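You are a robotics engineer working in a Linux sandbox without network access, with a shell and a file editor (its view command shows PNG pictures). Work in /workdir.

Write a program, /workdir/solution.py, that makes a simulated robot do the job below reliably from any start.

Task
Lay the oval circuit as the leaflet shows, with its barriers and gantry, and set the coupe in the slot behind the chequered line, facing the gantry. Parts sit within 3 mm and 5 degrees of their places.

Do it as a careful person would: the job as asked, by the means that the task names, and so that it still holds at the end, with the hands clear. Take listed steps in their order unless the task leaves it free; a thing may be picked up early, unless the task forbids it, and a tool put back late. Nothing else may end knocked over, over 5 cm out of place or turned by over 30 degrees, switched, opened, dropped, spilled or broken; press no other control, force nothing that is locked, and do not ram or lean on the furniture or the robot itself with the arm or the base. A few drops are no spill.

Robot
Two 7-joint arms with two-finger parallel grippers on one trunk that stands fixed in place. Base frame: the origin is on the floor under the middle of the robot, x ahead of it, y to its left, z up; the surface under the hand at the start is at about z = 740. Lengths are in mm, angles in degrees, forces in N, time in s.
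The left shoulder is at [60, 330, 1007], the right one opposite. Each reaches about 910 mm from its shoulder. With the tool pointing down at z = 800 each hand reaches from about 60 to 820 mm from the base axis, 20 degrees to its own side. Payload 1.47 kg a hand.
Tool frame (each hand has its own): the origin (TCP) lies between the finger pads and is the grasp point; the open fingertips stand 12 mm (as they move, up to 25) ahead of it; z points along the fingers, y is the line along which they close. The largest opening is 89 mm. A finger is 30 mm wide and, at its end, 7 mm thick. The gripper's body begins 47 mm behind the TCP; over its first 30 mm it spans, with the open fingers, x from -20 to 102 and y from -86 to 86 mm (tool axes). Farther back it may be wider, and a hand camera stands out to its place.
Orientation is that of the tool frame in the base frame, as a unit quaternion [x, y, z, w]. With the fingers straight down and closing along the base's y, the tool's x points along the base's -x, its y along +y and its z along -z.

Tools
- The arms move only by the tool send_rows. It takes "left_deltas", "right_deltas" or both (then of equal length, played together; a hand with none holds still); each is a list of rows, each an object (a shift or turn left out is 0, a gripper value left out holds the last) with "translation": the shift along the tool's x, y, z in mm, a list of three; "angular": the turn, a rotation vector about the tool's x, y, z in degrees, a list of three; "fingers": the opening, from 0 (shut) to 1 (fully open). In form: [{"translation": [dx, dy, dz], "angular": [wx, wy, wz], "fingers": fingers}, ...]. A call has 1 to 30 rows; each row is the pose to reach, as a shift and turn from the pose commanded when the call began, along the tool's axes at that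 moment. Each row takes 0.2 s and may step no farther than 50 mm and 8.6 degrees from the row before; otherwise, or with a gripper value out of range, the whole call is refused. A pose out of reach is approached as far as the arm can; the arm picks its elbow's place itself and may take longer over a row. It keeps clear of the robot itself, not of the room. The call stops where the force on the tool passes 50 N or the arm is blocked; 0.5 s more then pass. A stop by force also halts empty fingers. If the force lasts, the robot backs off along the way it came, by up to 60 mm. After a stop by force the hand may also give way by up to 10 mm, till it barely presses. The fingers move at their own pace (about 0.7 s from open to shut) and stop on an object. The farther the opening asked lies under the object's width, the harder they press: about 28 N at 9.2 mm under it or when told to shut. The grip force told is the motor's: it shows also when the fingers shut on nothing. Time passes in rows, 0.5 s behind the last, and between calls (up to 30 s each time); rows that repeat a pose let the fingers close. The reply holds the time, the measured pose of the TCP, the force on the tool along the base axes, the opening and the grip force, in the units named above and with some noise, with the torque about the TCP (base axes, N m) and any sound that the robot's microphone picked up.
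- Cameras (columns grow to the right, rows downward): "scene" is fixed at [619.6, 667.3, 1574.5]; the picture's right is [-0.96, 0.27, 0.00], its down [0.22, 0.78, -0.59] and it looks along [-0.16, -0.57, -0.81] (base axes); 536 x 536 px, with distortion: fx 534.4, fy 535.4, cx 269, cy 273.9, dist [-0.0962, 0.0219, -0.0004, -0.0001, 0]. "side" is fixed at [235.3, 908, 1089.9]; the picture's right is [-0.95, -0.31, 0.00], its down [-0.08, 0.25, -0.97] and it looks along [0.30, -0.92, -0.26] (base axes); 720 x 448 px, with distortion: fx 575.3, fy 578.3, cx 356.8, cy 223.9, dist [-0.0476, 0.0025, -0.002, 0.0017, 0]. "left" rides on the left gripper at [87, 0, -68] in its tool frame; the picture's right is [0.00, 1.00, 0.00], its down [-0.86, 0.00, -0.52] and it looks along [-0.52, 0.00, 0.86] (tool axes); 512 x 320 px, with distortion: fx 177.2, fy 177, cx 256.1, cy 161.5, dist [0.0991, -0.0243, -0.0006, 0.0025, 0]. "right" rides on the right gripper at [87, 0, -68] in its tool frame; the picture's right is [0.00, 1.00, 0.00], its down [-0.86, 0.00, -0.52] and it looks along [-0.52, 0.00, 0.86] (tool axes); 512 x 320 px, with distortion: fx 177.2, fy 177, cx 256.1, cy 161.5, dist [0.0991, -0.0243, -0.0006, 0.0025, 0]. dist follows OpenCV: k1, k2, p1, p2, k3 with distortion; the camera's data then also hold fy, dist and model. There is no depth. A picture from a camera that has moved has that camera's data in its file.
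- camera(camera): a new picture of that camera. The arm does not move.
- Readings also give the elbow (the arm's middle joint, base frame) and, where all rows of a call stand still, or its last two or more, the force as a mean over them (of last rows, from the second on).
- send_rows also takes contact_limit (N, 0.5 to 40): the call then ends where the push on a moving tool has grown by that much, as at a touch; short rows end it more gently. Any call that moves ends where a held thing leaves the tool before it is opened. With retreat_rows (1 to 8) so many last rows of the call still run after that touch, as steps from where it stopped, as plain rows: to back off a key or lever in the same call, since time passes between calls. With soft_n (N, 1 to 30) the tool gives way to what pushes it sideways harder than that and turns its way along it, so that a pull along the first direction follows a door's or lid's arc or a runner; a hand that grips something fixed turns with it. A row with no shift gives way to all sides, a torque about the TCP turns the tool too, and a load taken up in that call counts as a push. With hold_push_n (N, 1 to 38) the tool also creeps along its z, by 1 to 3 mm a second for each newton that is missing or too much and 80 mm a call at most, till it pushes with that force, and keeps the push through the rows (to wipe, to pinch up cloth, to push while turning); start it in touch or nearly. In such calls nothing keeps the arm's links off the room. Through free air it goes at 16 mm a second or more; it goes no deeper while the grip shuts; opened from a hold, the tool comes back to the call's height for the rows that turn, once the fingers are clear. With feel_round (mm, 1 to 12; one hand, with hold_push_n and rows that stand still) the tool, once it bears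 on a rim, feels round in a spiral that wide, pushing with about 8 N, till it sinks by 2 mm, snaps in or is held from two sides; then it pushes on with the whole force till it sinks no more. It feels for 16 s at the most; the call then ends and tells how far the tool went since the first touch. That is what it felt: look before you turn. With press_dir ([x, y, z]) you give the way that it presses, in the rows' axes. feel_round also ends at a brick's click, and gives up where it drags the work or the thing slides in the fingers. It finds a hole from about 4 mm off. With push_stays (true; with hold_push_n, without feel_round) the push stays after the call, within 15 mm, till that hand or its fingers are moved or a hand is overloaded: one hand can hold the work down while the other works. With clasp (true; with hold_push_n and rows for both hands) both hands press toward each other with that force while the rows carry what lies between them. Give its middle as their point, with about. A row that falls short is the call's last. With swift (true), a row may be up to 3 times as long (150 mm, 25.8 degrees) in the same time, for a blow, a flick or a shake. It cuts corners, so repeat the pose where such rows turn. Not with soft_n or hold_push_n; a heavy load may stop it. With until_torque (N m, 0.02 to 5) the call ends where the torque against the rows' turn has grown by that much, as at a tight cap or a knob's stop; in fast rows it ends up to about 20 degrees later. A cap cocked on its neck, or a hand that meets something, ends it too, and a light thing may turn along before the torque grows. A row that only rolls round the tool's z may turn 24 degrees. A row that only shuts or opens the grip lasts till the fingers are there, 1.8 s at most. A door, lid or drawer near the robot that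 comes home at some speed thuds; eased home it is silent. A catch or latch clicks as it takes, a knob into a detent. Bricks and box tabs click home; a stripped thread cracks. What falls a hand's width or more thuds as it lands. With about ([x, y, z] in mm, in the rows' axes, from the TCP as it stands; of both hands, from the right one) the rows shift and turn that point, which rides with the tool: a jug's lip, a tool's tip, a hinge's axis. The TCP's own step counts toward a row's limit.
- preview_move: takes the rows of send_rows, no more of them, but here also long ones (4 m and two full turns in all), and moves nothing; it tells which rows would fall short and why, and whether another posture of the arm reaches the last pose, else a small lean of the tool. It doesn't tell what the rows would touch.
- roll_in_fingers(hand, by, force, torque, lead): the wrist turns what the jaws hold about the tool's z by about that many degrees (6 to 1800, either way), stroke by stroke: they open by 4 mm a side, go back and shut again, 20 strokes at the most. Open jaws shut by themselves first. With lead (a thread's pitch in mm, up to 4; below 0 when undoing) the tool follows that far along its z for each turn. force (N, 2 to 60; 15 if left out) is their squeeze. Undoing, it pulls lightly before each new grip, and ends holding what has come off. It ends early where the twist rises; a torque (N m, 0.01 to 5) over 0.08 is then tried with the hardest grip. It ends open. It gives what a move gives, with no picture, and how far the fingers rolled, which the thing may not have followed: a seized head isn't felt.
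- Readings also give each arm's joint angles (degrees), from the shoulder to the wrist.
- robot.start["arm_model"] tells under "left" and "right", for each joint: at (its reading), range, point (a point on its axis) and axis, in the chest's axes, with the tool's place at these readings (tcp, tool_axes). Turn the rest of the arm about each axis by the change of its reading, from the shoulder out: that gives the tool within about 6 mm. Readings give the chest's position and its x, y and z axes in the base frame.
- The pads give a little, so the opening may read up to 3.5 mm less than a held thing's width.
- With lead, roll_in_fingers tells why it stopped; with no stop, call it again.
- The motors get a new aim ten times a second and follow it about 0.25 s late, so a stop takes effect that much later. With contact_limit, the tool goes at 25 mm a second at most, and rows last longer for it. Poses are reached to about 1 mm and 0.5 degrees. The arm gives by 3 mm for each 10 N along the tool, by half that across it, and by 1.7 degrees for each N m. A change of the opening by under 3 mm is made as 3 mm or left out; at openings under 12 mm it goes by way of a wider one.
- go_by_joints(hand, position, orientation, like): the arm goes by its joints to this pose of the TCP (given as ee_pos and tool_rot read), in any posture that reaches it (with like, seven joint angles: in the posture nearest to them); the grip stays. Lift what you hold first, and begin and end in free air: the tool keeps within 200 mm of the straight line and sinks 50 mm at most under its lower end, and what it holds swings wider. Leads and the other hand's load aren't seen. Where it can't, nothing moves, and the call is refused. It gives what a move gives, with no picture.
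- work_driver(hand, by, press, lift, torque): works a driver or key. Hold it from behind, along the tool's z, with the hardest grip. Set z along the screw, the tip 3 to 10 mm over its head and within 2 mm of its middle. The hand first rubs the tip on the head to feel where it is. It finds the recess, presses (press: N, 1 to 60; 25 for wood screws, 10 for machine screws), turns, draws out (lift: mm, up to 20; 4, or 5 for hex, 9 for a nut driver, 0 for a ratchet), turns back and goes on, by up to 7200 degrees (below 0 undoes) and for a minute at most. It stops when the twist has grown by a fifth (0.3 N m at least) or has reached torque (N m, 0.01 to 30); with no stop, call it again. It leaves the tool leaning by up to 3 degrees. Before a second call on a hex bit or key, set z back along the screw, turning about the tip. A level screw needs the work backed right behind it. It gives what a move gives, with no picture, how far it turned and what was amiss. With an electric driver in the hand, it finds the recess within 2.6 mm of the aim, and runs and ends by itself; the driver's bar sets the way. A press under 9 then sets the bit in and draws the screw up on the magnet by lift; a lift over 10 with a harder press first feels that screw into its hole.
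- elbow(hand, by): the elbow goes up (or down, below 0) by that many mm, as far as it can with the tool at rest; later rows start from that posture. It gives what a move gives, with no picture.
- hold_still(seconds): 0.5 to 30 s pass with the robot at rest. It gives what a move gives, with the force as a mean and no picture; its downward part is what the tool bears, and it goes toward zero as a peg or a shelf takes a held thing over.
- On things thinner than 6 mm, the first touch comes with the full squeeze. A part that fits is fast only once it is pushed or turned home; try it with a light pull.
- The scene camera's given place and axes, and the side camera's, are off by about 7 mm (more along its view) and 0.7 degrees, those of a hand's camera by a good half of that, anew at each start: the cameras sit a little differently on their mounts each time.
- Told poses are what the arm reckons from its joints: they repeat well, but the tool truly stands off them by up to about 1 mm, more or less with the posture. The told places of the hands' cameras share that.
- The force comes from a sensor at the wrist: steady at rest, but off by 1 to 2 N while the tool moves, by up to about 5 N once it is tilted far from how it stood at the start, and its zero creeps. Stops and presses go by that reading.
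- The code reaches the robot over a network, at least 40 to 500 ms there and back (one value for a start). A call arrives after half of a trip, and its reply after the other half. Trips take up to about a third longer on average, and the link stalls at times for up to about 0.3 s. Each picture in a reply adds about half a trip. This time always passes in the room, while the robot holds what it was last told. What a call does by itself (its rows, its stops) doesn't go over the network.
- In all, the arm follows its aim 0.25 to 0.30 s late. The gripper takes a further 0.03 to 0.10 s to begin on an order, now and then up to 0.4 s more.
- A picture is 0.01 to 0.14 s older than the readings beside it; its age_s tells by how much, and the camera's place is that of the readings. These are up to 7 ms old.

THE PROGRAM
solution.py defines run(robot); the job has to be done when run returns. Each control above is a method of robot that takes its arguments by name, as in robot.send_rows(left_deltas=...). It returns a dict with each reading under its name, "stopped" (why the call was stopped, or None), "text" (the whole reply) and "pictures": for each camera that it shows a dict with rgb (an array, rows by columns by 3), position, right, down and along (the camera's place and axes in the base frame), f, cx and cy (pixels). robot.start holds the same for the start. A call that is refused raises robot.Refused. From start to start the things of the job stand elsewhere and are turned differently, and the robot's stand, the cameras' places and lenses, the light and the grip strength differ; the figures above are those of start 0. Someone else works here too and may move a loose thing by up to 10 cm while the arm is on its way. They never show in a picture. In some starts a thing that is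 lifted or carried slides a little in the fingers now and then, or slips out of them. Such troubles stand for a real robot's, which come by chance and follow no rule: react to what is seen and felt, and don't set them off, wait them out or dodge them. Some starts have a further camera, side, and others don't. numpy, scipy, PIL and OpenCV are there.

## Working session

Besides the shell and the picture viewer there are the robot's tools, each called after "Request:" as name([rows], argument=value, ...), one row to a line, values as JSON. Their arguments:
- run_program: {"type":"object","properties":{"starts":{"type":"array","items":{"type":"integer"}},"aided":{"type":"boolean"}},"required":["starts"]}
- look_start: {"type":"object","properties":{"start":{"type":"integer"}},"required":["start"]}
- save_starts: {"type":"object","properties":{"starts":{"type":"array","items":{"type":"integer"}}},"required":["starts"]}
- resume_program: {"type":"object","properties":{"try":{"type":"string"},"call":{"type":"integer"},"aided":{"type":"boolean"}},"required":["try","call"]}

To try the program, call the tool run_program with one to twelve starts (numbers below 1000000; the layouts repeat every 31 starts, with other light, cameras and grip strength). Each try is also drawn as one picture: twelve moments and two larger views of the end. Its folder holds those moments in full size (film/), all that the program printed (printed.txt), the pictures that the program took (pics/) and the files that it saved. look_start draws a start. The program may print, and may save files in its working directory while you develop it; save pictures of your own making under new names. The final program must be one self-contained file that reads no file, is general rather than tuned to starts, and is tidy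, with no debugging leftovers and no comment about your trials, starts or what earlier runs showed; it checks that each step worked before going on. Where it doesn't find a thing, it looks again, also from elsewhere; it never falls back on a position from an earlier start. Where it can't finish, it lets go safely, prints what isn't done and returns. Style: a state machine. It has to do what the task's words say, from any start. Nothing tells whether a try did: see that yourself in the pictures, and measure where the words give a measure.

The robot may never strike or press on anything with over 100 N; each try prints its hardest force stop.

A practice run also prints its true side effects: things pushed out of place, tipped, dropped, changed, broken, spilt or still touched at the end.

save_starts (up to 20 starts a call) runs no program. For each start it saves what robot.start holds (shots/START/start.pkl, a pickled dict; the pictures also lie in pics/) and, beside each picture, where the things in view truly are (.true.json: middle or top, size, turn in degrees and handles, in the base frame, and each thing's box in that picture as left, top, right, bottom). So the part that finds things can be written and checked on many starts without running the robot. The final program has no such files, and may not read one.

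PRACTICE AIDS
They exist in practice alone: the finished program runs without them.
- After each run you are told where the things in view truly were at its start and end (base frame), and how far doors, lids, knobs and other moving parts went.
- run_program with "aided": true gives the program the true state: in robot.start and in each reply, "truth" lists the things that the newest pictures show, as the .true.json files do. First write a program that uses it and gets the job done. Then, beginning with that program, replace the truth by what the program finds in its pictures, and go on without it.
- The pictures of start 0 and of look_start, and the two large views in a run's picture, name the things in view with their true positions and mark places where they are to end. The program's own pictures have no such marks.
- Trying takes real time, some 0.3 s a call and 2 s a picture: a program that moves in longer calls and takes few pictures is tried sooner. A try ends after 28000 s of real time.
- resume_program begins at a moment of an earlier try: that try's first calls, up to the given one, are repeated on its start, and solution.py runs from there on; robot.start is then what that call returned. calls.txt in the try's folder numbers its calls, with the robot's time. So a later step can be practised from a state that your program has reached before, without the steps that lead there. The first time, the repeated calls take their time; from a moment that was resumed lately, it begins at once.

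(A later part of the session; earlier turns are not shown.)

```bash
cd /workdir && cat src/g_planning.py
```

```text
# ---------------------------------------------------------------- planning a carry

Grip = namedtuple("Grip", "tool entry width effort stance", defaults=[UPRIGHT])
Place = namedtuple("Place", "name model pose")
Plan = namedtuple("Plan", "arm part grip opening target place")

TRANSIT_HEIGHT = 135.0
SHORTEST_REACH, LONGEST_REACH = 235.0, 712.0
WRIST_TO_TCP = 247.0


def grips_at(site, width, leans, effort=0.0, bite=0.0):
    """The tool poses on a part for either way round and each lean.

    The fingertips go past the site by the bite; with no bite, their lower corner stays level with it.
    """
    grips = []
    for turn, lean in itertools.product((0, 180), sorted({sign * lean for lean in leans for sign in (1, -1)})):
        tip = frame(pitch=lean) if bite else frame(-0.25 * lean, 0, 15 * np.sin(np.radians(abs(lean))), pitch=lean)
        tool = site @ frame(yaw=turn) @ tip @ DOWN @ frame(z=bite - fingertip(width))
        grips.append(Grip(tool, tool, width, effort + (min(abs(lean), 36) / 12) ** 2))
    return grips


def slanted(grips, site, rolls):
    """Grips that meet a light, thin wall at a slant, for more reach; it tips over to the pads as they shut."""
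    return [grip._replace(entry=site @ frame(roll=roll) @ inverse(site) @ grip.tool, effort=grip.effort + 3 + (roll / 12) ** 2)
            for grip, roll in itertools.product(grips, rolls)]


GRIPS = {
    CURVE: [grip for angle in (0, 12, -12) for grip in
            grips_at(along_arc(CURVE_RADIUS, angle, 2) @ frame(0, 1), 57.8, (0, 10, 20), abs(angle) / 6)],
    SHORT: [grip for x in (0, 12, -12) for grip in grips_at(frame(x, 0, 2), 55.8, (0, 10, 20), abs(x) / 6)],
    BARRIER: ([grip for angle in (0, 6, -6) for grip in
               grips_at(along_arc(BARRIER_RADIUS, angle, 3) @ frame(0, 0.5), 3.4, (0, 10, 20, 30), abs(angle) / 3)]
              + grips_at(frame(0, 0.5, 11), 3.4, [0], 8)
              + slanted(grips_at(frame(0, 0.5, 6), 3.4, (0, 12)), frame(0, 0.5, 8), (-22, -13, 13, 22))),
    GANTRY: grips_at(frame(z=48.3), 56.5, (0, 10, 20, 35), 0, 14) + grips_at(frame(z=48.3, yaw=90), 12.8, (0, 10, 20), 4, 8),
    COUPE: ([grip for lean, z in ((0, 6.7), (8, 6.0), (16, 5.4)) for grip in grips_at(frame(-2, 0, z), 32.6, [lean])]
            + grips_at(frame(z=2, yaw=90), 70, (0, 12), 8)),
}


def lying_grips(rest, point, yaw, width, leans, stance=None):
    """Grips on a point of a toppled part, which is then let go in the given stance, or else as it lay."""
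    site = rigid(rest.pose[:3, :3].T, point) @ frame(yaw=yaw)
    return [grip._replace(stance=rest.pose if stance is None else stance) for grip in grips_at(site, width, leans)]


# These grips turn a toppled part upright, or far enough for it to fall on its feet.
RIGHTING = {
    HOLLOW_UP: [grip for x in (39.5, -39.5) for grip in lying_grips(HOLLOW_UP, (x, 7.8, 10), 90, 12, (35, 45, 55), frame(z=14))],
    ARCHED: lying_grips(ARCHED, (0, 3, 8), 0, 16, [0], BARRIER.resting(roll=-40)),
    FACE_DOWN: lying_grips(FACE_DOWN, (4, 0, 48), 0, 56.5, (35, 45, 55), UPRIGHT),
    ON_ONE_LEG: lying_grips(ON_ONE_LEG, (0, 8, 48), 90, 12.8, [45], UPRIGHT),
    ON_ROOF: lying_grips(ON_ROOF, (-8, 0, 15), 0, 32.6, [55], COUPE.resting(pitch=65)),
}
# These need less room, and only move it.
SHIFTING = {
    HOLLOW_UP: [grip for side in (1, -1) for point, yaw, width in (((30 * side, 2, 8), 0, 16), ((39.5 * side, 8, 7), 90, 12))
                for grip in lying_grips(HOLLOW_UP, point, yaw, width, (0, 15))],
    ARCHED: [grip for point in ((0, 5, 8), (22, 8, 8), (-22, 8, 8)) for grip in lying_grips(ARCHED, point, 0, 16, (0, 15))],
    FACE_DOWN: [grip for point, yaw, width in (((3, 0, 48), 0, 56.5), ((3, 0, 48.3), 90, 15.2), ((3, 23.5, 25), 0, 7), ((3, -23.5, 25), 0, 7))
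                for grip in lying_grips(FACE_DOWN, point, yaw, width, (0, 15))],
    ON_ONE_LEG: lying_grips(ON_ONE_LEG, (0, 8, 48), 90, 12.8, (0, 15)),
    ON_ROOF: [grip for point in ((-4, 0, 12), (-10, 0, 8.5)) for grip in lying_grips(ON_ROOF, point, 0, 32.6, (0, 15))],
}


def circuit_places(terminal):
    """Where the parts go, in the leaflet's order."""
    bends = [("far right", 1, 135), ("far left", -1, -135), ("near right", 1, 45), ("near left", -1, -45)]
    bends = [(name, terminal @ frame(side * SHORT_LENGTH, -CURVE_RADIUS, yaw=yaw)) for name, side, yaw in bends]
    return ([Place(name + " curve", CURVE, centre @ frame(0, -CURVE_RADIUS)) for name, centre in bends]
            + [Place(name + " short straight", SHORT, terminal @ frame(side * SHORT_LENGTH / 2, -2 * CURVE_RADIUS))
               for name, side in (("right", 1), ("left", -1))]
            + [Place(name + " barrier", BARRIER, centre @ frame(0, -BARRIER_RADIUS, TRACK_HEIGHT)) for name, centre in bends]
            + [Place("gantry", GANTRY, terminal @ frame(GANTRY_PEGS[0], 0, TRACK_HEIGHT)),
               Place("coupe", COUPE, terminal @ frame(COUPE_PLACE, 0, TRACK_HEIGHT))])


def alike(model, pose):
    """The poses in which a part looks the same as in this one."""
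    return [pose, pose @ frame(yaw=180)] if model in (SHORT, GANTRY) else [pose]


def way_in(plan):
    """The pose above which a carry ends: the coupe comes to its place from the infield, not over the gantry."""
    return plan.target @ frame(-10, -CURVE_RADIUS) if plan.place and plan.part.model is COUPE else plan.target


def hand_boxes(width, opening):
    """Low and high corners of boxes round the hand's +y half while its fingers go between these openings."""
    outer, tip = opening / 2, fingertip(width)
    return np.array([[(-15, width / 2, tip - 42), (15, outer + 7, tip)],
                     [(-8, width / 2, tip - 42), (8, outer + 14, tip - 8)],
                     [(-15, 0, -47), (15, outer + 19, tip - 41)],
                     [(-8, 0, -60), (8, outer + 33, tip - 48)],
                     [(-8, 0, -80), (8, outer + 51, tip - 59)],
                     [(-22, 0, -100), (35, 54, -47)],
                     [(35, 0, -110), (95, 15, -64)],
                     [(95, 0, -110), (110, 15, -76)],
                     [(-45, 0, -200), (45, 60, -100)]])


@functools.cache
def hand_points(width, opening):
    grids = [np.stack(np.meshgrid(*np.linspace(low, high, 4).T), -1).reshape(-1, 3) for low, high in hand_boxes(width, opening)]
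    return np.vstack(grids + [grid * [1, -1, 1] for grid in grids])


def load_points(model, hold, width):
    """Points of the hand and of what it holds, in the tool's axes."""
    return np.vstack([apply(hold, model.cloud[::9]), apply(hold, model.corners), hand_points(width, width)])


def reach_cost(arm, tool):
    """How awkward a tool pose is for an arm that has to stretch or fold up for it; infinite where it must not go."""
    tool, tilt = arm.in_base(tool), tilt_of(tool @ DOWN)
    stretch = np.linalg.norm(apply(tool, [0, 0, -WRIST_TO_TCP]) - arm.linkage.points[0])
    spare = stretch - SHORTEST_REACH - 1.5 * tilt
    if spare < 0 or stretch > LONGEST_REACH or arm.side * tool[1, 3] < -130 or tilt > 62:
        return np.inf
    return (max(stretch - 560, 0) / 110) ** 2 + max(stretch - 690, 0) / 8 + (max(80 - spare, 0) / 50) ** 2


def transit_height(tool):
    return TRANSIT_HEIGHT + 1.5 * max(tilt_of(tool @ DOWN) - 20, 0)


def overhead(tool):
    """The pose at transit height from which the hand goes down to a tool pose."""
    tool = tool @ frame(z=-40)
    return raised(tool, max(transit_height(tool) - tool[2, 3], 10))


def distance_between(first, second):
    """The level distance between two clouds."""
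    return cKDTree(first[:, :2]).query(second[::2, :2])[0].min()


class Surroundings:
    """What a hand and its load have to keep clear of: the other parts, the mat, the table and the leaflet."""

    CELL, CORNER = 4, np.array([-450, -750])

    def __init__(self, parts, leaflet):
        self.points, self.leaflet = np.vstack([part.cloud for part in parts]), leaflet
        self.relief = np.full((230, 375), TRACK_HEIGHT, np.float32)
        np.maximum.at(self.relief, self.cells(self.points), self.points[:, 2])
        self.relief = cv2.dilate(self.relief, np.ones((7, 7)))

    def cells(self, points):
        return tuple(np.clip((points[:, :2] - self.CORNER) // self.CELL, 0, np.array(self.relief.shape) - 1).astype(int).T)

    def leaflet_room(self, points):
        """How far points stay from the space that the leaflet may take up."""
        x, y, z = points.T
        ahead = (LEAFLET_FOOT - x) * np.sin(LEAFLET_SLOPE) + (z + MAT_THICKNESS) * np.cos(LEAFLET_SLOPE)
        return np.max([ahead, self.leaflet[0] - y, y - self.leaflet[1]], 0).min()

    def hand_room(self, tool, width, opening):
        """The hand's distance from what is nearest; 0 where it would touch the mat or the table."""
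        corners = apply(tool, hand_points(width, opening))
        floor = np.where((abs(corners[:, :2]) < MAT_HALF).all(1), 0, -MAT_THICKNESS)
        room = min(self.leaflet_room(corners) + 5, 10.0 * (corners[:, 2] > floor - 0.5).all())
        near = np.hypot(*(self.points[:, :2] - tool[:2, 3]).T) < 125 + 2 * tilt_of(tool @ DOWN)
        points = apply(inverse(tool), self.points[near])
        points[:, 1] = abs(points[:, 1])
        for low, high in hand_boxes(width, opening):
            room = np.linalg.norm(points - np.clip(points, low, high), axis=1).min(initial=room)
        return room

    def best_opening(self, tool, width, gaps):
        """The cost of and the opening for putting the hand in a place; the cost is infinite where it does not fit."""
        choices = []
        for gap in gaps:
            room = self.hand_room(tool, width, width + 2 * gap)
            choices.append((np.inf if room < 0.8 else max(0, 5 - room) + (max(gaps) - gap) / 4, width + 2 * gap))
        return min(choices)

    def carry_path(self, start, end, turn, bow, load):
        """Tool poses that lift a load and take it low over the parts to above the end, bowed toward the robot."""
        rest = Rotation.from_matrix(start[:3, :3].T @ frame(yaw=-turn)[:3, :3] @ end[:3, :3]).as_rotvec(degrees=True)
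        way = end[:3, 3] - start[:3, 3]
        count = int(max((np.linalg.norm(way) + 2 * bow) / 26, (abs(turn) + np.linalg.norm(rest)) / 5.5)) + 3
        poses = []
        for share in np.linspace(0, 1, 3 * count + 1):
            eased = share - 0.07 * np.sin(2 * np.pi * share)
            rotation = (frame(yaw=turn * eased) @ start @ nudge(np.r_[0, 0, 0, rest * eased]))[:3, :3]
            poses.append(rigid(rotation, start[:3, 3] + way * eased - [bow * np.sin(np.pi * share) ** 2, 0, 0]))
        loads = [apply(pose, load) for pose in poses]
        needs = np.array([pose[2, 3] + max((self.relief[self.cells(points)] - points[:, 2]).max(), 1) + 13
                          for pose, points in zip(poses, loads)])
        apart = abs(np.arange(len(poses))[::3, None] - np.arange(len(poses)))
        heights = (needs - 4 * np.maximum(apart - 3, 0)).max(1)
        lift = heights[0] - start[2, 3]
        return ([raised(start, by) for by in np.linspace(0, lift, int(lift / 10) + 2)[1:-1]]
                + [raised(pose, height - pose[2, 3]) for pose, height in zip(poses[::3], heights)])

    def passable(self, arm, joints, path, load):
        """Whether an arm can follow a path from these joint angles, clear of the leaflet and of the wall on its right."""
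        for pose in path:
            joints = arm.linkage.solve(arm.in_base(pose), joints)
            if joints is None or arm.linkage.slack(joints) < 6 or self.leaflet_room(apply(pose, load)) < -5:
                return False
            elbow = arm.linkage.forward(joints)[1][3]
            if apply(inverse(arm.mat), elbow)[1] < -480 and elbow[1] < arm.linkage.points[0, 1] - 40:
                return False
        return True

    def route(self, arm, joints, start, end, load):
        """The lowest carry path that the arm can follow, turning either way round; None if there is none."""
        change = end[:3, :3] @ start[:3, :3].T
        short = np.degrees(np.arctan2(change[1, 0] - change[0, 1], change[0, 0] + change[1, 1]))
        middle = (start[0, 3] + end[0, 3]) / 2
        least = np.clip(middle - 30, 0, np.linalg.norm(end[:2, 3] - start[:2, 3]) / 5)
        bows = [least] + [least + more for more in (45, 90) if middle - least - more > -90]
        for turn in (short, short - np.copysign(360, short)):
            paths = [self.carry_path(start, end, turn, bow, load) for bow in bows]
            for path in sorted(paths, key=lambda path: sum(pose[2, 3] - min(start[2, 3], end[2, 3]) for pose in path))[:2]:
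                if self.passable(arm, joints, path + [end], load):
                    return path
        return None


class Planner:
    """Chooses the next part to carry, the hand and grip for it, and free spots."""

    def __init__(self, arms, parts, leaflet, penalty):
        self.arms, self.parts, self.leaflet, self.penalty = arms, parts, leaflet, penalty

    def around(self, part):
        return Surroundings([other for other in self.parts if other is not part], self.leaflet)

    def options(self, part, grips, targets, place, around):
        """The ways to take a part to one of the targets that leave room for the hand, each with its cost."""
        options = []
        for grip in grips:
            start, poses = part.pose @ grip.entry, [target @ grip.stance for target in targets]
            reaches = [(reach_cost(arm, start) + reach_cost(arm, pose @ grip.tool), arm, pose) for arm in self.arms for pose in poses]
            reaches = [entry for entry in reaches if entry[0] < np.inf]
            cost, opening = around.best_opening(start, grip.width, (9, 4, 2.5)) if reaches else (np.inf, None)
            cost += grip.effort + (tilt_of(start @ DOWN) / 20) ** 2 + 8 * max(-start[2, 0] - 0.35, 0)
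            for reach, arm, pose in reaches if cost < np.inf else []:
                plan, end = Plan(arm, part, grip, opening, pose, place), pose @ grip.tool
                total = (cost + reach + self.penalty(plan) + around.best_opening(end, grip.width, (2.5,))[0] / 3
                         + abs(wrap(yaw_of(end) - yaw_of(start))) / 200 + np.linalg.norm(end[:2, 3] - start[:2, 3]) / 400)
                options.append((total, plan))
        return options

    @staticmethod
    def workable(plan, around):
        """Whether the arm's joints allow all of a plan."""
        arm, start = plan.arm, plan.part.pose @ plan.grip.entry
        joints = arm.linkage.upright(arm.in_base(overhead(start)))
        if joints is None or arm.linkage.slack(joints) < 7:
            return False
        joints = arm.linkage.solve(arm.in_base(start), joints)
        load = load_points(plan.part.model, inverse(plan.grip.tool), plan.grip.width)
        return joints is not None and around.route(arm, joints, start, way_in(plan) @ plan.grip.tool, load) is not None

    def cheapest(self, part, grips, targets, place, around, dearest=np.inf):
        """The cost of the cheapest workable plan that takes a part to one of the targets, and that plan."""
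        for cost, plan in sorted(self.options(part, grips, targets, place, around), key=lambda option: option[0])[:16]:
            if cost < dearest and self.workable(plan, around):
                return cost, plan
        return np.inf, None

    def straight_to(self, part, place, around):
        grips = [] if part.toppled else GRIPS[part.model]
        return self.cheapest(part, grips, alike(part.model, place.pose), place, around)

    @staticmethod
    def free_spots(model, stance, taken):
        """Level poses on the mat, well clear of the taken points, over which a part may be let go in a stance."""
        taken, outline, spots = cKDTree(np.vstack(taken)[:, :2]), apply(stance, model.cloud[::23]), []
        for x, y, yaw in itertools.product(range(-125, 126, 25), range(-375, 376, 25), range(0, 360, 45)):
            pose = frame(x, y, 0, yaw)
            points = apply(pose, outline)[:, :2]
            beside_stand = (points[:, 0] > 35) & (points[:, 1] < -305)
            if (abs(points) < MAT_HALF - 8).all() and not beside_stand.any() and taken.query(points, distance_upper_bound=28)[0].min() > 27:
                spots.append(pose)
        return spots

    def to_free_spot(self, part, grips, around, reserved, aim, onward=None):
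        """The cost of and a plan for setting a part down near a pose; onward gives the cost of going on from there."""
        def awkwardness(spot):
            reach = sorted(min(reach_cost(arm, spot @ frame(z=30) @ DOWN), 9) for arm in self.arms)
            return reach[0] + (reach[1] if onward else 0) + gap_between(spot, aim)[0] / 200

        spots = sorted(self.free_spots(part.model, grips[0].stance, [around.points] + reserved), key=awkwardness)
        best = np.inf, None
        for spot in spots[:16] + spots[16::max(len(spots) // 40, 1) | 1]:
            cost, plan = self.cheapest(part, grips, [spot], None, around, best[0])
            if plan and onward:
                cost += onward(Part(part.model, plan.target))
            if cost < best[0]:
                best = cost, plan
            if best[0] < (7 if onward else 4):
                break
        return best

    def aside(self, part, reserved, place=None):
        """The cost of and a plan for setting a part down in a free spot; given a place, one from which it can go on there.

        A toppled part is stood up on the way, or else is first taken to where there is room for that.
        """
        def to_place(moved):
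            return self.straight_to(moved, place, around)[0]

        def to_its_feet(moved):
            spots = [moved.pose @ inverse(part.rest.pose) @ frame(yaw=yaw) for yaw in range(0, 360, 90)]
            return self.cheapest(moved, RIGHTING[part.rest], spots, None, around)[0]

        around = self.around(part)
        if not part.toppled:
            return self.to_free_spot(part, GRIPS[part.model], around, reserved, *(place.pose, to_place) if place else [part.pose])
        cost, plan = self.to_free_spot(part, RIGHTING[part.rest], around, reserved, part.pose)
        return (cost, plan) if plan else self.to_free_spot(part, SHIFTING[part.rest], around, reserved, part.pose, to_its_feet)

    def next_carry(self, place, reserved):
        """The next carry toward filling a place: straight there, by way of a free spot, or of a part that is in the way."""
        loose = [part for part in self.parts if part.place is None]
        suitable = [part for part in loose if part.model is place.model]
        site = apply(place.pose, place.model.cloud)
        in_the_way = [part for part in loose if supports(part, [other for other in self.parts if other.place])
                      or distance_between(site, part.cloud) < 7]
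        if len(in_the_way) == 1 and in_the_way[0] in suitable:
            suitable, in_the_way = in_the_way, []
        if not in_the_way:
            choices = [(np.inf, None)]
            for part in suitable:
                cost, plan = self.straight_to(part, place, self.around(part))
                choices.append((cost - 1.5 * (distance_between(np.vstack(reserved), part.cloud) < 20), plan))
            for part in suitable if min(cost for cost, _ in choices) > 12 else []:
                cost, plan = self.aside(part, [], place)
                choices.append((cost + 5, plan))
            plan = min(choices, key=lambda choice: choice[0])[1]
            if plan:
                return plan
            crowded = np.vstack([site] + [part.cloud for part in suitable])
            gaps = {part: distance_between(crowded, part.cloud) for part in loose if part not in suitable}
            in_the_way = sorted((part for part in gaps if gaps[part] < 45), key=gaps.get)
        for part in in_the_way:
            plan = self.aside(part, reserved + [other.cloud for other in suitable if other is not part])[1]
            if plan:
                return plan
        return None

    def way_aside(self, plan, hold, reserved):
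        """A free spot for the part that is already in the hand; None if the arm can reach none."""
        arm, part, grip = plan[:3]
        around, load, here = self.around(part), load_points(part.model, hold, grip.width), arm.pose @ hold
        poses = [spot @ grip.stance for spot in self.free_spots(part.model, grip.stance, [around.points] + reserved)]
        for pose in sorted(poses, key=lambda pose: np.dot(gap_between(here, pose), (1, 0.7)))[:200]:
            end = pose @ inverse(hold)
            if (reach_cost(arm, end) + around.best_opening(end, grip.width, (2.5,))[0] < np.inf
                    and around.route(arm, arm.joints, arm.pose, end, load)):
                return pose
        return None
```

```bash
cd /workdir && sed -n 1,300p src/h_job.py
```

```text
# ---------------------------------------------------------------- the job

SET = {TERMINAL: 1, CURVE: 4, SHORT: 2, COUPE: 1, GANTRY: 1, BARRIER: 4}
RIM = {CURVE: 10.0, SHORT: 10.0, BARRIER: 8.0, GANTRY: 8.0, COUPE: 3.0}
GUIDE_PIN = np.array([25.0, 0.0, 0.0])
HOVER = 4.0
SURVEY = [(-80, 215, -12), (60, 215, -12), (0, 340, -90), (0, 110, -90)]
SECOND_SURVEY = [(70, 100, -30), (-90, 90, -30), (70, 350, -20), (-80, 360, -20), (-50, 440, -90), (80, 440, -90)]
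PARKED = {"left": (380, 450, 1020), "right": (330, -330, 1050)}
IN_HAND = np.array([3, 0.4, 3, 0.5, 5, 0.7])
JUST_GRIPPED = np.array([3, 1, 0.01, 0.01, 0.01, 2])
JUST_TIPPED = np.array([0.01, 1, 3, 0.01, 0.01, 2])
LAID = np.array([2, 2, 0.01, 0.01, 0.01, 2])
MOST_APPROACHES, MOST_SETBACKS, MOST_INSPECTIONS = 70, 8, 3

Joint = namedtuple("Joint", "point pose")


def about(point, turn):
    return frame(*point) @ turn @ inverse(frame(*point))


def rolled(arm, pose, joints):
    """The pose rolled toward the middle of the wrist's range, so that the camera sees from another side."""
    return pose @ frame(yaw=arm.side * np.copysign(60, joints[6]))


class Pecks:
    """Where to try a joint next, given where it did not go in."""

    def __init__(self):
        self.grid = np.stack(np.meshgrid(*[np.arange(-3, 3.1, 0.25)] * 2, indexing="ij"), -1)
        self.belief = 1 / (1 + (self.grid ** 2).sum(-1) / 0.8) ** 2.5

    def next(self):
        return self.grid.reshape(-1, 2)[cv2.blur(self.belief, (5, 5), borderType=cv2.BORDER_CONSTANT).argmax()]

    def failed(self, aimed, landed):
        for spot, factor in ((landed, 0.1), (aimed, 0.5)):
            self.belief[np.linalg.norm(self.grid - spot, axis=-1) < 0.7] *= factor


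class Job:
    """The state machine: each state does one step, checks it and returns the next state."""

    def __init__(self, robot):
        self.robot = robot
        self.arms = [Arm(robot, "left"), Arm(robot, "right")]
        self.parked = set()
        self.parts, self.places, self.wanted = [], [], dict(SET)
        self.lost, self.disproved, self.setbacks = [], [], []
        self.planner = self.plan = self.hold = None
        self.approaches = self.inspections = self.retries = 0

    def run(self):
        state = self.locate_mat
        while state:
            trace(self, state)  # dev
            try:
                state = state()
            except Slipped:
                state = self.recover
            except self.robot.Refused as refusal:
                print("A move was refused:", refusal)
                state = self.report if state in (self.abandon, self.finish) else self.abandon

    # ------------------------------------------------------------ moving about

    @staticmethod
    def rise(arm):
        lack = transit_height(arm.pose) - arm.pose[2, 3]
        if lack > 5:
            arm.lower(-lack)

    def park(self, arm):
        if arm not in self.parked:
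            self.rise(arm)
            if arm.travel(arm.on_mat(frame(*PARKED[arm.name], yaw=-25 * arm.side) @ DOWN)):
                self.parked.add(arm)

    def go_over(self, arm, pose):
        """Takes an empty hand to a pose above the mat, with the other hand out of the way."""
        for other in self.arms:
            if other is not arm:
                self.park(other)
        self.parked.discard(arm)
        self.rise(arm)
        return arm.travel(pose)

    def viewpoints(self, spots):
        arms = sorted(self.arms, key=lambda arm: arm in self.parked)
        return [(arm, frame(x, arm.side * y, TRANSIT_HEIGHT, arm.side * yaw) @ DOWN) for arm in arms for x, y, yaw in spots]

    def vantages(self, point):
        """Two poses of a hand from which its camera sees a point from different sides."""
        point = np.clip(point[:2], (-150, -470), (150, 520))
        for back, arm in itertools.product((0, 40, 80, 120), sorted(self.arms, key=lambda arm: arm in self.parked)):
            out = point - apply(inverse(arm.mat), arm.linkage.points[0])[:2]
            x, y = point - back * out / np.linalg.norm(out)
            poses = [frame(x, y, TRANSIT_HEIGHT, np.degrees(np.arctan2(out[1], out[0])) - arm.side * turn) @ DOWN for turn in (25, 100)]
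            if reach_cost(arm, poses[0]) < 2:
                return [(arm, pose) for pose in poses]
        return []

    # ------------------------------------------------------------ keeping track of the parts

    def others(self, part):
        return [other for other in self.parts if other is not part]

    def missing(self):
        counts = {model: count - sum(part.model is model for part in self.parts) for model, count in self.wanted.items()}
        return {model: count for model, count in counts.items() if count > 0}

    def search_area(self, middle=(0, 0), radius=np.inf):
        """The cells of the search raster that lie on the table, beside the leaflet and round a point."""
        x, y, (low, high) = SEARCH_X[:, None], SEARCH_Y, self.planner.leaflet
        return ((x > TABLE_EDGE + 10) & ((x < LEAFLET_FOOT + 20) | (y < low) | (y > high))
                & (np.hypot(x - middle[0], y - middle[1]) < radius))

    def find_missing(self, views):
        for model, count in self.missing().items():
            self.parts += search(model, count, views, self.parts, self.search_area(), disproved=self.disproved)

    def lose(self, part, hints=()):
        """Forgets where a part is, so that it is looked for, first near its last pose."""
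        note('LOSE', part.model.name, six(part.pose))  # dev
        self.parts.remove(part)
        self.lost.append((part, hints))
        self.disproved.append(part)

    def look(self, arm):
        """Takes a picture, and checks that the loose parts that it shows well are still there."""
        view = arm.look()
        for part in [part for part in self.parts if not part.place and np.linalg.norm(part.middle - view.pose[:3, 3]) < 280]:
            views = clear_views(part, [view], self.others(part))
            if views and share_in_view(part, views[0]) > 0.8:
                result = fit(part.model, part.pose, views, FLAT, (1, 0), part.rest.pose)
                note('refresh', part.model.name, result.match, step_between(part.pose, result.pose))  # dev
                if result.match < LOOKS[part.model].good - 0.2 or gap_between(part.pose, result.pose)[0] > 6:
                    self.lose(part)
        return view

    def look_from(self, viewpoints):
        return [self.look(arm) for arm, pose in viewpoints if self.go_over(arm, pose)]

    def examine(self, part, views):
        """Measures a part anew; tells whether the views show it, and else has it looked for."""
        result = measure(part, views, self.others(part))
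        note('examine', part.model.name, result.match, round(result.seen), six(result.pose), step_between(part.pose, result.pose))  # dev
        if result.match < LOOKS[part.model].good - 0.12 * (gap_between(part.pose, result.pose)[0] < 3):
            self.lose(part)
            return False
        part.pose = result.pose
        return True

    # ------------------------------------------------------------ the circuit

    def open_places(self):
        return [place for place in self.places if not any(part.place is place for part in self.parts)]

    def reserved(self):
        return [apply(place.pose, place.model.cloud) for place in self.open_places()]

    def hosts(self, place):
        """The laid pieces of track that a part in this place joins or stands on."""
        track = [part for part in self.parts if part.place and part.place is not place and part.model.ends]
        if not place.model.ends:
            return [part for part in track if gap_between(part.place.pose, place.pose)[0] < 55]
        return [part for part in track if any(gap_between(place.pose @ own, part.place.pose @ end)[0] < 5
                                              for own in place.model.ends for end in part.model.ends)]

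    def joints(self, place):
        """For each host of a place: the point of the part that meets it, and the part's pose that fits there."""
        joints = []
        for host in self.hosts(place):
            points = [end[:3, 3] for end in place.model.ends] or [GUIDE_PIN * (place.model is COUPE)]
            point = min(points, key=lambda point: np.linalg.norm(apply(place.pose, point) - host.middle))
            fitting = host.pose @ inverse(host.place.pose) @ place.pose
            if place.model.ends:
                turn = np.clip(wrap(yaw_of(place.pose) - yaw_of(fitting)), -0.4, 0.4)
                fitting = fitting @ about(point, frame(yaw=turn))
            joints.append(Joint(point, fitting))
        return joints

    def sits_in(self, pose, place):
        """Whether a part in this pose has gone home in a place, judged against the track beside or under it."""
        def near(fitting):
            miss = step_between(fitting, pose)
            return np.hypot(*miss[:2]) < slack and abs(miss[2]) < 2.2 and np.hypot(*miss[3:5]) < 3.2 and abs(miss[5]) < 3.5

        slack = 2.0 if place.model is COUPE else 4.0
        return any(near(joint.pose) for joint in self.joints(place))

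    def take_stock(self):
        """Counts the parts that sit in an open place as laid."""
        for place, part in itertools.product(self.open_places(), self.parts):
            for pose in alike(part.model, part.pose) if part.model is place.model and not part.place else []:
                if self.sits_in(pose, place):
                    part.pose, part.place = levelled(pose, place.pose[2, 3]), place

    def measure_hosts(self, place, view):
        for host in self.hosts(place):
            seen = fit(host.model, host.pose, [view.without(self.others(host))], LAID, (2, 1, 0))
            note('host', host.place.name, seen.match, round(seen.seen), step_between(host.pose, seen.pose)[[0, 1, 5]], step_between(host.place.pose, seen.pose)[[0, 1, 5]])  # dev
            if seen.seen > 3500 and seen.match > 0.5:
                host.pose = seen.pose

    def setback(self, reason):
        """Notes that the plan failed, so that another is preferred."""
        print(f"Setback with a {self.plan.part.model.name}: {reason}")
        note('SETBACK', reason)  # dev
        self.setbacks.append(self.plan)

    def penalty(self, plan):
        """The extra cost of a plan like one that failed, or of one whose camera would look away from the joint."""
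        tool = inverse(plan.target @ plan.grip.tool)
        blind = plan.place and plan.part.model.ends and all(apply(tool, host.middle)[0] < 0 for host in self.hosts(plan.place))
        return 3 * bool(blind) + 4 * sum(failed.arm is plan.arm and failed.grip is plan.grip
                                         and (failed.part is plan.part or plan.part.toppled) for failed in self.setbacks)

    # ------------------------------------------------------------ the part in the hand

    def load_at(self, point):
        return apply(self.plan.arm.pose @ self.hold, point)

    def bring(self, pose, **options):
        return self.plan.arm.move(pose @ inverse(self.hold), **options)

    def look_at_load(self):
        """Measures how the part sits in the fingers, and its hosts; tells whether its hold is still known well."""
        arm, part, _, _, _, place = self.plan
        view = arm.look()
        part.pose = arm.pose @ self.hold
        result = fit(part.model, part.pose, [view], IN_HAND, (1, 0), self.hold)
        if result.match < LOOKS[part.model].good:
            wider = fit(part.model, part.pose, [view], 3 * IN_HAND, (3, 2, 1, 0), self.hold)
            result = max(result, wider, key=lambda result: result.match)
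        moved = view.pixels(apply(result.pose, part.model.cloud)) - view.pixels(part.cloud)
        slid = np.linalg.norm(moved, axis=1).mean() > 3
        note('load', result.match, round(result.seen), step_between(part.pose, result.pose), 'px', np.linalg.norm(moved, axis=1).mean())  # dev
        sharp = bool(part.model.ends) and result.match > LOOKS[part.model].good
        if sharp or slid:
            part.pose, self.hold = result.pose, inverse(arm.pose) @ result.pose
        self.measure_hosts(place, view)
        return sharp or not slid

    def peck(self, pose, point, clear, depth):
        """Tries spots round a pose of the held part, from clear above it, till its point sinks to that depth under it."""
        arm, pecks, wanted = self.plan.arm, Pecks(), apply(pose, point)
        for _ in range(8):
            offset = pecks.next()
            arm.settle(frame(*offset, clear) @ pose @ inverse(self.hold), apply(self.hold, point), pace=4, contact_limit=8)
            before = self.load_at(point) - wanted  # dev
            arm.lower(self.load_at(point)[2] - wanted[2] + depth, pace=1.5, contact_limit=3)
            miss = self.load_at(point) - wanted
            note('peck', offset, before, miss, bool(arm.stopped), arm.force[2])  # dev
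            if miss[2] < -depth / 2:
                return True
            pecks.failed(offset, miss[:2])
            arm.lower(miss[2] - clear)
        return False

    def feel_for_pin(self, pose):
        """Corrects the coupe's hold by the height at which its guide pin touches the track beside the slot."""
        arm = self.plan.arm
        self.bring(pose @ frame(0, -4.2, HOVER), pace=4, contact_limit=6)
        arm.lower(HOVER + 5, pace=1.5, contact_limit=3)
        error = self.load_at(GUIDE_PIN)[2] - apply(pose, GUIDE_PIN)[2]
        note('pin', error, arm.force[2], bool(arm.stopped))  # dev
        self.hold = inverse(arm.pose) @ raised(arm.pose @ self.hold, -error)
        arm.lower(-HOVER)

    # ------------------------------------------------------------ states: finding out

    def locate_mat(self):
        """Finds the mat in the first pictures, or in new ones with the arms out of the way."""
        pictures = self.robot.start["pictures"]
        for _ in range(2):
            mat = find_mat([View(picture) for picture in pictures.values()], NOMINAL_MAT, 240, range(-12, 13, 3))
            if mat is not None:
                for arm in self.arms:
                    arm.mat = mat
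                return self.survey
            for arm in self.arms:
                self.park(arm)
            pictures = {name: self.robot.camera(camera=name)["pictures"][name] for name in pictures}
        return self.finish

    def survey(self):
        """Looks over the mat with both hands, which also calibrates their cameras, and finds the parts."""
        views = []
        for spots in (SURVEY, SECOND_SURVEY):
            for arm, pose in self.viewpoints(spots):
                if self.go_over(arm, pose):
                    views += arm.calibration_picture(self.arms, views)
            self.planner = Planner(self.arms, self.parts, find_leaflet(views), self.penalty)
            self.find_missing(views)
            if not self.missing():
```

```bash
cd /workdir && sed -n 300,540p src/h_job.py; cat build.sh dev.py rec.py ex7.py
```

```text
            if not self.missing():
                break
        for part in self.parts:
            note('found', part.model.name, six(part.pose))  # dev
            if part.model is TERMINAL:
                part.pose = levelled(part.pose, 0)
                part.place, self.places = Place("terminal track", TERMINAL, part.pose), circuit_places(part.pose)
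        return self.choose if self.places else self.finish

    def look_for_missing(self):
        """Looks for lost parts near where they were, then all over the table."""
        views = []
        while self.lost:
            part, hints = self.lost.pop(0)
            views = self.look_from(self.vantages(part.middle))
            if views and part.model in self.missing():
                self.parts += search(part.model, 1, views, self.parts, self.search_area(part.middle, 150), hints, self.disproved)
        for spots in (SURVEY, SECOND_SURVEY):
            if self.missing():
                views += self.look_from(self.viewpoints(spots))
                self.find_missing(views)
        self.lost = []
        for model, count in self.missing().items():
            print("Not found:", model.name)
            self.wanted[model] -= count
        return self.choose

    def review(self):
        """Looks over the whole mat, in case a part has been moved into the way."""
        self.look_from(self.viewpoints(SURVEY))
        return self.choose

    def choose(self):
        """Plans the next carry for the first place that can be filled."""
        if self.missing():
            return self.look_for_missing
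        self.take_stock()
        for place in self.open_places() if self.approaches < MOST_APPROACHES else []:
            if self.hosts(place) and sum(failed.place is place for failed in self.setbacks) < MOST_SETBACKS:
                self.plan = self.planner.next_carry(place, self.reserved())
                if self.plan:
                    return self.approach
        return self.inspect

    def inspect(self):
        """Checks every laid part once more, and takes up again what is amiss."""
        self.inspections += 1
        terminal = next(part for part in self.parts if part.model is TERMINAL)
        spots = [apply(terminal.pose, (x, y, 0)) for x, y in ((100, -85), (0, -20), (-100, -85))]
        views = self.look_from([viewpoint for spot in spots for viewpoint in self.vantages(spot)])
        for part in [part for part in self.parts if part.place and part is not terminal]:
            if self.examine(part, views) and not self.sits_in(part.pose, part.place):
                note('AMISS', part.place.name)  # dev
                part.place = None
        if not self.open_places() or self.inspections == MOST_INSPECTIONS:
            return self.finish
        self.wanted, self.disproved = dict(SET), []
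        return self.review

    # ------------------------------------------------------------ states: picking up

    def approach(self):
        """Measures the planned part from two sides on the way down to it."""
        arm, part, grip, opening = self.plan[:4]
        self.approaches, self.retries, planned = self.approaches + 1, 0, part.pose
        above = overhead(planned @ grip.entry)
        joints = arm.linkage.upright(arm.in_base(above))
        if joints is None or not self.go_over(arm, rolled(arm, above, joints)):
            self.setback("the hand could not get over it")
            return self.choose
        view = self.look(arm)
        if self.lost:
            return self.choose
        if not arm.move(above, planned @ grip.entry @ frame(z=-32), opening=opening):
            self.setback("the hand could not get down to it")
            return self.choose
        if not self.examine(part, [view, arm.look()]):
            return self.choose
        self.take_stock()
        distance, angle = gap_between(planned, part.pose)
        return self.grasp if distance < 5 and angle < 6 and not part.place else self.choose

    def grasp(self):
        """Grips the part and measures how it sits in the fingers."""
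        arm, part, grip, opening = self.plan[:4]
        entry = part.pose @ grip.entry
        arm.move(entry @ frame(z=-24))
        arm.move(entry, pace=5, contact_limit=6)
        if gap_between(arm.pose, entry)[0] > 3 or not arm.grip(grip.width):
            self.setback("the fingers did not get hold of it")
            arm.open(opening)
            arm.move(entry @ frame(z=-32), pace=12)
            return self.choose
        miss, closing = step_between(arm.pose @ inverse(grip.entry), part.pose), grip.tool[:3, 1]
        kept = np.r_[miss[:3] - closing * (closing @ miss[:3]), closing * (closing @ miss[3:])]
        self.hold = inverse(grip.tool) @ nudge(kept)
        if part.toppled:
            self.setbacks.append(self.plan)
        else:
            views = clear_views(part, [arm.look()], self.others(part))
            result = fit(part.model, arm.pose @ self.hold, views, JUST_GRIPPED if grip.entry is grip.tool else JUST_TIPPED, (1, 0))
            note('hold', arm.opening, result.match, round(result.seen), kept, step_between(arm.pose @ self.hold, result.pose))  # dev
            if result.match > LOOKS[part.model].good:
                self.hold = inverse(arm.pose) @ result.pose
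        return self.carry

    def carry(self):
        """Takes the part to above its target."""
        arm, part, grip, _, target, place = self.plan
        if place and gap_between(target, place.pose)[1] > 90:
            self.hold, self.plan = self.hold @ frame(yaw=180), self.plan._replace(target=place.pose)
        end = raised(way_in(self.plan), RIM[part.model] + HOVER if place else 0) @ inverse(self.hold)
        path = self.planner.around(part).route(arm, arm.joints, arm.pose, end, load_points(part.model, self.hold, grip.width))
        note('path', len(path or []), max([(pose @ self.hold)[2, 3] for pose in path or []], default=0.0))  # dev
        if not path or not arm.follow(path):
            self.setback("it could not be carried there")
            return self.divert
        if not place or self.look_at_load():
            return self.enter if place else self.set_down
        print(f"A {part.model.name} slid in the fingers; it is set down and gripped anew.")
        return self.divert

    # ------------------------------------------------------------ states: putting down

    def enter(self):
        """Feels the part into its joints, its pegs or the slot; a piece between two others goes in end by end."""
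        part, place = self.plan.part, self.plan.place
        rim = RIM[part.model]
        self.bring(raised(self.joints(place)[0].pose, rim + HOVER), pace=8, contact_limit=6)
        if not self.look_at_load():
            return self.divert
        joints = sorted(self.joints(place), key=lambda joint: apply(self.hold, joint.point)[0])
        lean = frame(pitch=3.5 * np.sign(joints[0].point[0]) * (len(joints) > 1 or part.model is COUPE))
        for (point, pose), clear in zip(joints, (2.5, 1.7)):
            pose = raised(pose, rim) @ about(point, lean)
            if part.model is COUPE:
                self.feel_for_pin(pose)
            if not self.peck(pose, point, clear, 2.4 if len(joints) > 1 else 3.0):
                return self.retry
        return self.press_home

    def press_home(self):
        """Levels the part, lowers it the rest of the way, and feels whether it gets all the way down."""
        arm, part, place = self.plan.arm, self.plan.part, self.plan.place
        here, home = arm.on_mat(arm.aim) @ self.hold, place.pose[2, 3]
        height = min(here[2, 3], home + 6.5, apply(here, GUIDE_PIN)[2] + 0.5 if part.model is COUPE else np.inf)
        self.bring(levelled(here, height), pace=2, contact_limit=5)
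        if part.model.ends and not arm.stopped:
            arm.settle(raised(place.pose, 2.0) @ inverse(self.hold), pace=1.5, contact_limit=8)
        arm.lower(max(self.load_at(np.zeros(3))[2] - home + 1.5, 1), pace=1.2, contact_limit=3)
        note('seat', step_between(place.pose, arm.pose @ self.hold), arm.force, bool(arm.stopped))  # dev
        return self.release if self.load_at(np.zeros(3))[2] < home + 2.5 else self.retry

    def retry(self):
        """Lifts a part that did not go in, to try once more or to set it aside."""
        arm, part, place = self.plan.arm, self.plan.part, self.plan.place
        arm.lower(self.load_at(np.zeros(3))[2] - place.pose[2, 3] - RIM[part.model] - HOVER, pace=4)
        self.retries += 1
        if self.retries < 2:
            return self.enter
        self.setback("it did not go in")
        return self.divert

    def divert(self):
        """Changes the plan to setting the part down in a free spot, or else right where it is."""
        self.retries += 1
        spot = self.planner.way_aside(self.plan, self.hold, self.reserved()) if self.retries < 5 else None
        self.plan = self.plan._replace(target=self.under_load() if spot is None else spot, place=None)
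        return self.set_down if spot is None else self.carry

    def under_load(self):
        pose = self.plan.arm.pose @ self.hold
        return raised(pose, -apply(pose, self.plan.part.model.corners)[:, 2].min() - MAT_THICKNESS)

    def set_down(self):
        """Lowers the part till it rests on what is under it."""
        if self.bring(raised(self.plan.target, 8), pace=8, contact_limit=6):
            self.bring(raised(self.plan.target, -1.5), pace=1.5, contact_limit=3)
        return self.release

    def release(self):
        """Lets go and draws the fingers back."""
        arm, part, grip, _, _, place = self.plan
        part.pose = arm.pose @ self.hold
        if tilt_of(part.pose) < 75:
            part.pose = levelled(part.pose, place.pose[2, 3] if place else 0)
        arm.open(self.planner.around(part).best_opening(arm.pose, grip.width, (7, 2.5))[1])
        arm.move(arm.on_mat(arm.aim) @ frame(z=-32), pace=12)
        return self.check

    def check(self):
        """Measures the part from two sides on the way up from it."""
        arm, part, place = self.plan.arm, self.plan.part, self.plan.place
        views, above = [arm.look()], overhead(arm.on_mat(arm.aim) @ frame(z=32))
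        arm.move(above, rolled(arm, above, arm.joints))
        views.append(arm.look())
        if self.examine(part, views) and place:
            self.measure_hosts(place, views[0])
            self.take_stock()
        if place and part.place is not place:
            self.setback("it does not sit in its place")
        return self.review if self.retries > 2 else self.choose

    def recover(self):
        """Takes the hand away from a part that slipped out of it, and has the part looked for."""
        arm, part, grip = self.plan[:3]
        print(f"A {part.model.name} slipped out of the fingers.")
        part.pose = arm.pose @ self.hold
        hints = [levelled(tool @ self.hold, z) for tool in arm.last_stretch() for z in (0, TRACK_HEIGHT)]
        self.lose(part, hints)
        self.disproved.remove(part)
        arm.open(grip.width + 5)
        arm.move(arm.on_mat(arm.aim) @ frame(z=-32), pace=12)
        return self.choose

    # ------------------------------------------------------------ states: ending

    def abandon(self):
        """Sets down what a hand holds."""
        if self.plan and self.plan.arm.loaded:
            self.plan = self.plan._replace(target=self.under_load(), place=None)
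            self.set_down()
            self.release()
        return self.finish

    def finish(self):
        for arm in self.arms:
            self.park(arm)
        return self.report

    def report(self):
        left = [place.name for place in self.open_places()] if self.places else ["the whole circuit"]
        print("Not done: " + ", ".join(left) if left else "The circuit is laid and the coupe is in its slot.")
#!/bin/bash
cd /workdir; cat src/[a-y]_*.py > core.py

DEBUG = False
_out = []
def six(T):
    return np.r_[T[:3, 3], Rotation.from_matrix(T[:3, :3]).as_euler('ZYX', degrees=True)]
def _f(x):
    if isinstance(x, np.ndarray): return '[' + ' '.join('%.1f' % v if abs(v) >= 9.95 else '%.2f' % v for v in x.ravel()) + ']'
    return '%.2f' % x if isinstance(x, (float, np.floating)) else str(x)
def note(*a):
    _out.append('    ' + ' '.join(_f(x) for x in a))
def trace(job, state):
    n = len(job.robot.log); _state[0] = state.__name__
    s = '%d %s' % (n, state.__name__)
    if state.__name__ == 'approach':
        p = job.plan
        s = '== ' + s + ' %s %s at %s -> %s lean %.0f open %.0f' % (p.arm.name, p.part.model.name, _f(six(p.part.pose)), p.place.name if p.place else _f(six(p.target)[[0, 1, 3]]), tilt_of(p.grip.entry @ DOWN), p.opening)
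    _out.append(s)
_searches = []
_search = search
def search(model, count, views, known, area, hints=(), disproved=()):
    t = _time.process_time()
    found = _search(model, count, views, known, area, hints, disproved)
    _searches.append(dict(call=len(_robot[0].log), model=model.name, count=count, views=[(v.tag, v.pose) for v in views], known=[(p.model.name, p.pose) for p in known], area=np.packbits(area), hints=hints, found=[p.pose for p in found]))
    if len(views) != 8 or len(found) < count: note('search', model.name, count, len(views), '%.0fs' % (_time.process_time() - t), *[six(p.pose) for p in found])
    return found
_robot = []
_picture = Arm.picture
def _tagged(self):
    v = _picture(self); v.tag = (len(_robot[0].log), self.name, self.mount, self.opening, self.calibrated); return v
Arm.picture = _tagged
_records = []
def _snap(job, kind, part, views, **more):
    _records.append(dict(kind=kind, call=len(_robot[0].log), part=job.parts.index(part), parts=[(p.model.name, p.pose, p.place.name if p.place else None) for p in job.parts],
                         views=[(v.tag, v.pose) for v in views], mat=job.arms[0].mat, **more))
_examine = Job.examine
def _ex(self, part, views):
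    _snap(self, 'examine', part, views, state=_state[0]); return _examine(self, part, views)
Job.examine = _ex
_hosts = Job.measure_hosts
def _mh(self, place, view):
    for host in self.hosts(place): _snap(self, 'host', host, [view], state=_state[0])
    if self.plan.arm.loaded: _snap(self, 'load', self.plan.part, [view], state=_state[0], tool=self.plan.arm.pose)
    return _hosts(self, place, view)
Job.measure_hosts = _mh
_state = ['']
def run(robot):
    robot = Recorder(robot); _robot.append(robot)
    try:
        (DevJob if 'DevJob' in globals() else Job)(robot).run()
    finally:
        robot.dump()
        _pickle.dump(_records, open('records.pkl', 'wb'))
        _pickle.dump(_searches, open('searches.pkl', 'wb'))
        open('trace.txt', 'w').write('\n'.join(_out) + '\n')


import pickle as _pickle, time as _time
class Recorder:
    def __init__(s, robot):
        s._r = robot; s.start = robot.start; s.Refused = robot.Refused; s.log = []
    def __getattr__(s, name):
        def call(**kw):
            t = _time.time()
            try:
                r = getattr(s._r, name)(**kw)
            except s._r.Refused as e:
                s.log.append((name, kw, str(e))); print('   REFUSED', name, e); raise
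            s.log.append((name, kw, dict(r, wall=_time.time() - t)))
            if r.get('stopped') and 'as much as was asked' not in r['stopped'] and 'left the tool' not in r['stopped']: print('   STOP', len(s.log), r['stopped'])
            return r
        return call
    def dump(s):
        _pickle.dump((dict(s.start), s.log), open('log.pkl', 'wb'))

def _with(grips, stance): return [g._replace(stance=stance) for g in grips]
_foot = [g for x in (39.5, -39.5) for g in lying_grips(HOLLOW_UP, (x, 7.8, 15.5), 90, 12, [45])]
TESTS = {
    'hollow': _with(_foot, raised(HOLLOW_UP.pose, 0.5)),
    'arched': _with(grips_at(frame(0, .5, 12.5), 3.4, [0]), raised(BARRIER.resting(roll=-61), 0.3)),
}
class DevJob(Job):
    todo = None
    def choose(self):
        if self.todo is None:
            self.rng = np.random.default_rng(int(abs(self.robot.start['left_ee_pos'][0]) * 10))
            self.todo = ['hollow', 'arched']; self.goal = None; self.n = 0; self.forced = []; self.used = []
        if self.missing(): return self.look_for_missing
        if sum(p.model is SHORT and bool(p.place) for p in self.parts) == 2 and (self.todo or self.goal):
            self.n += 1
            if self.goal is None or self.n > 3:
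                self.goal = self.todo.pop(0) if self.todo else None; self.n = 0
            note('TEST', self.goal)
            for part in [p for p in self.parts if p.model is BARRIER and not p.toppled and not p.place and self.goal]:
                self.plan = self.planner.to_free_spot(part, TESTS[self.goal], self.planner.around(part), [], part.pose)[1]
                if self.plan: return self.approach
            note('no plan'); self.goal = None
            return self.choose
        return Job.choose(self)
    def release(self):
        self.goal = None
        return Job.release(self)
    def carry(self):
        arm, part, grip = self.plan[:3]
        chance = {BARRIER: 0.4, GANTRY: 1 if GANTRY not in self.forced else 0.2, COUPE: 0.8 if COUPE not in self.forced else 0}.get(part.model, 0)
        if self.plan.place and self.rng.random() < chance and self.forced.count(part.model) < 3:
            def follow(path, **o):
                del arm.follow
                self.forced.append(part.model)
                i = max(int(len(path) * self.rng.uniform(0.1, 1) ** 0.6), 2)
                if i > 5: arm.follow(path[:i - 5])
                rest = path[max(i - 5, 0):i + 1]; arm.rows = [arm.pose] + rest; aims = [arm.in_base(p) for p in rest]
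                rows = [{'translation': s[:3].tolist(), 'angular': s[3:].tolist()} for s in (step_between(arm.aim, a) for a in aims)]
                for r in rows[-2:]: r['fingers'] = min((grip.width + 8) / 89, 1)
                arm.note(self.robot.send_rows(**{arm.name + '_deltas': rows})); arm.keep_aim(aims[-1]); arm.empty_opening = None
                note('FORCED SLIP')
                raise Slipped
            arm.follow = follow
        try: return Job.carry(self)
        finally: arm.__dict__.pop('follow', None)
```

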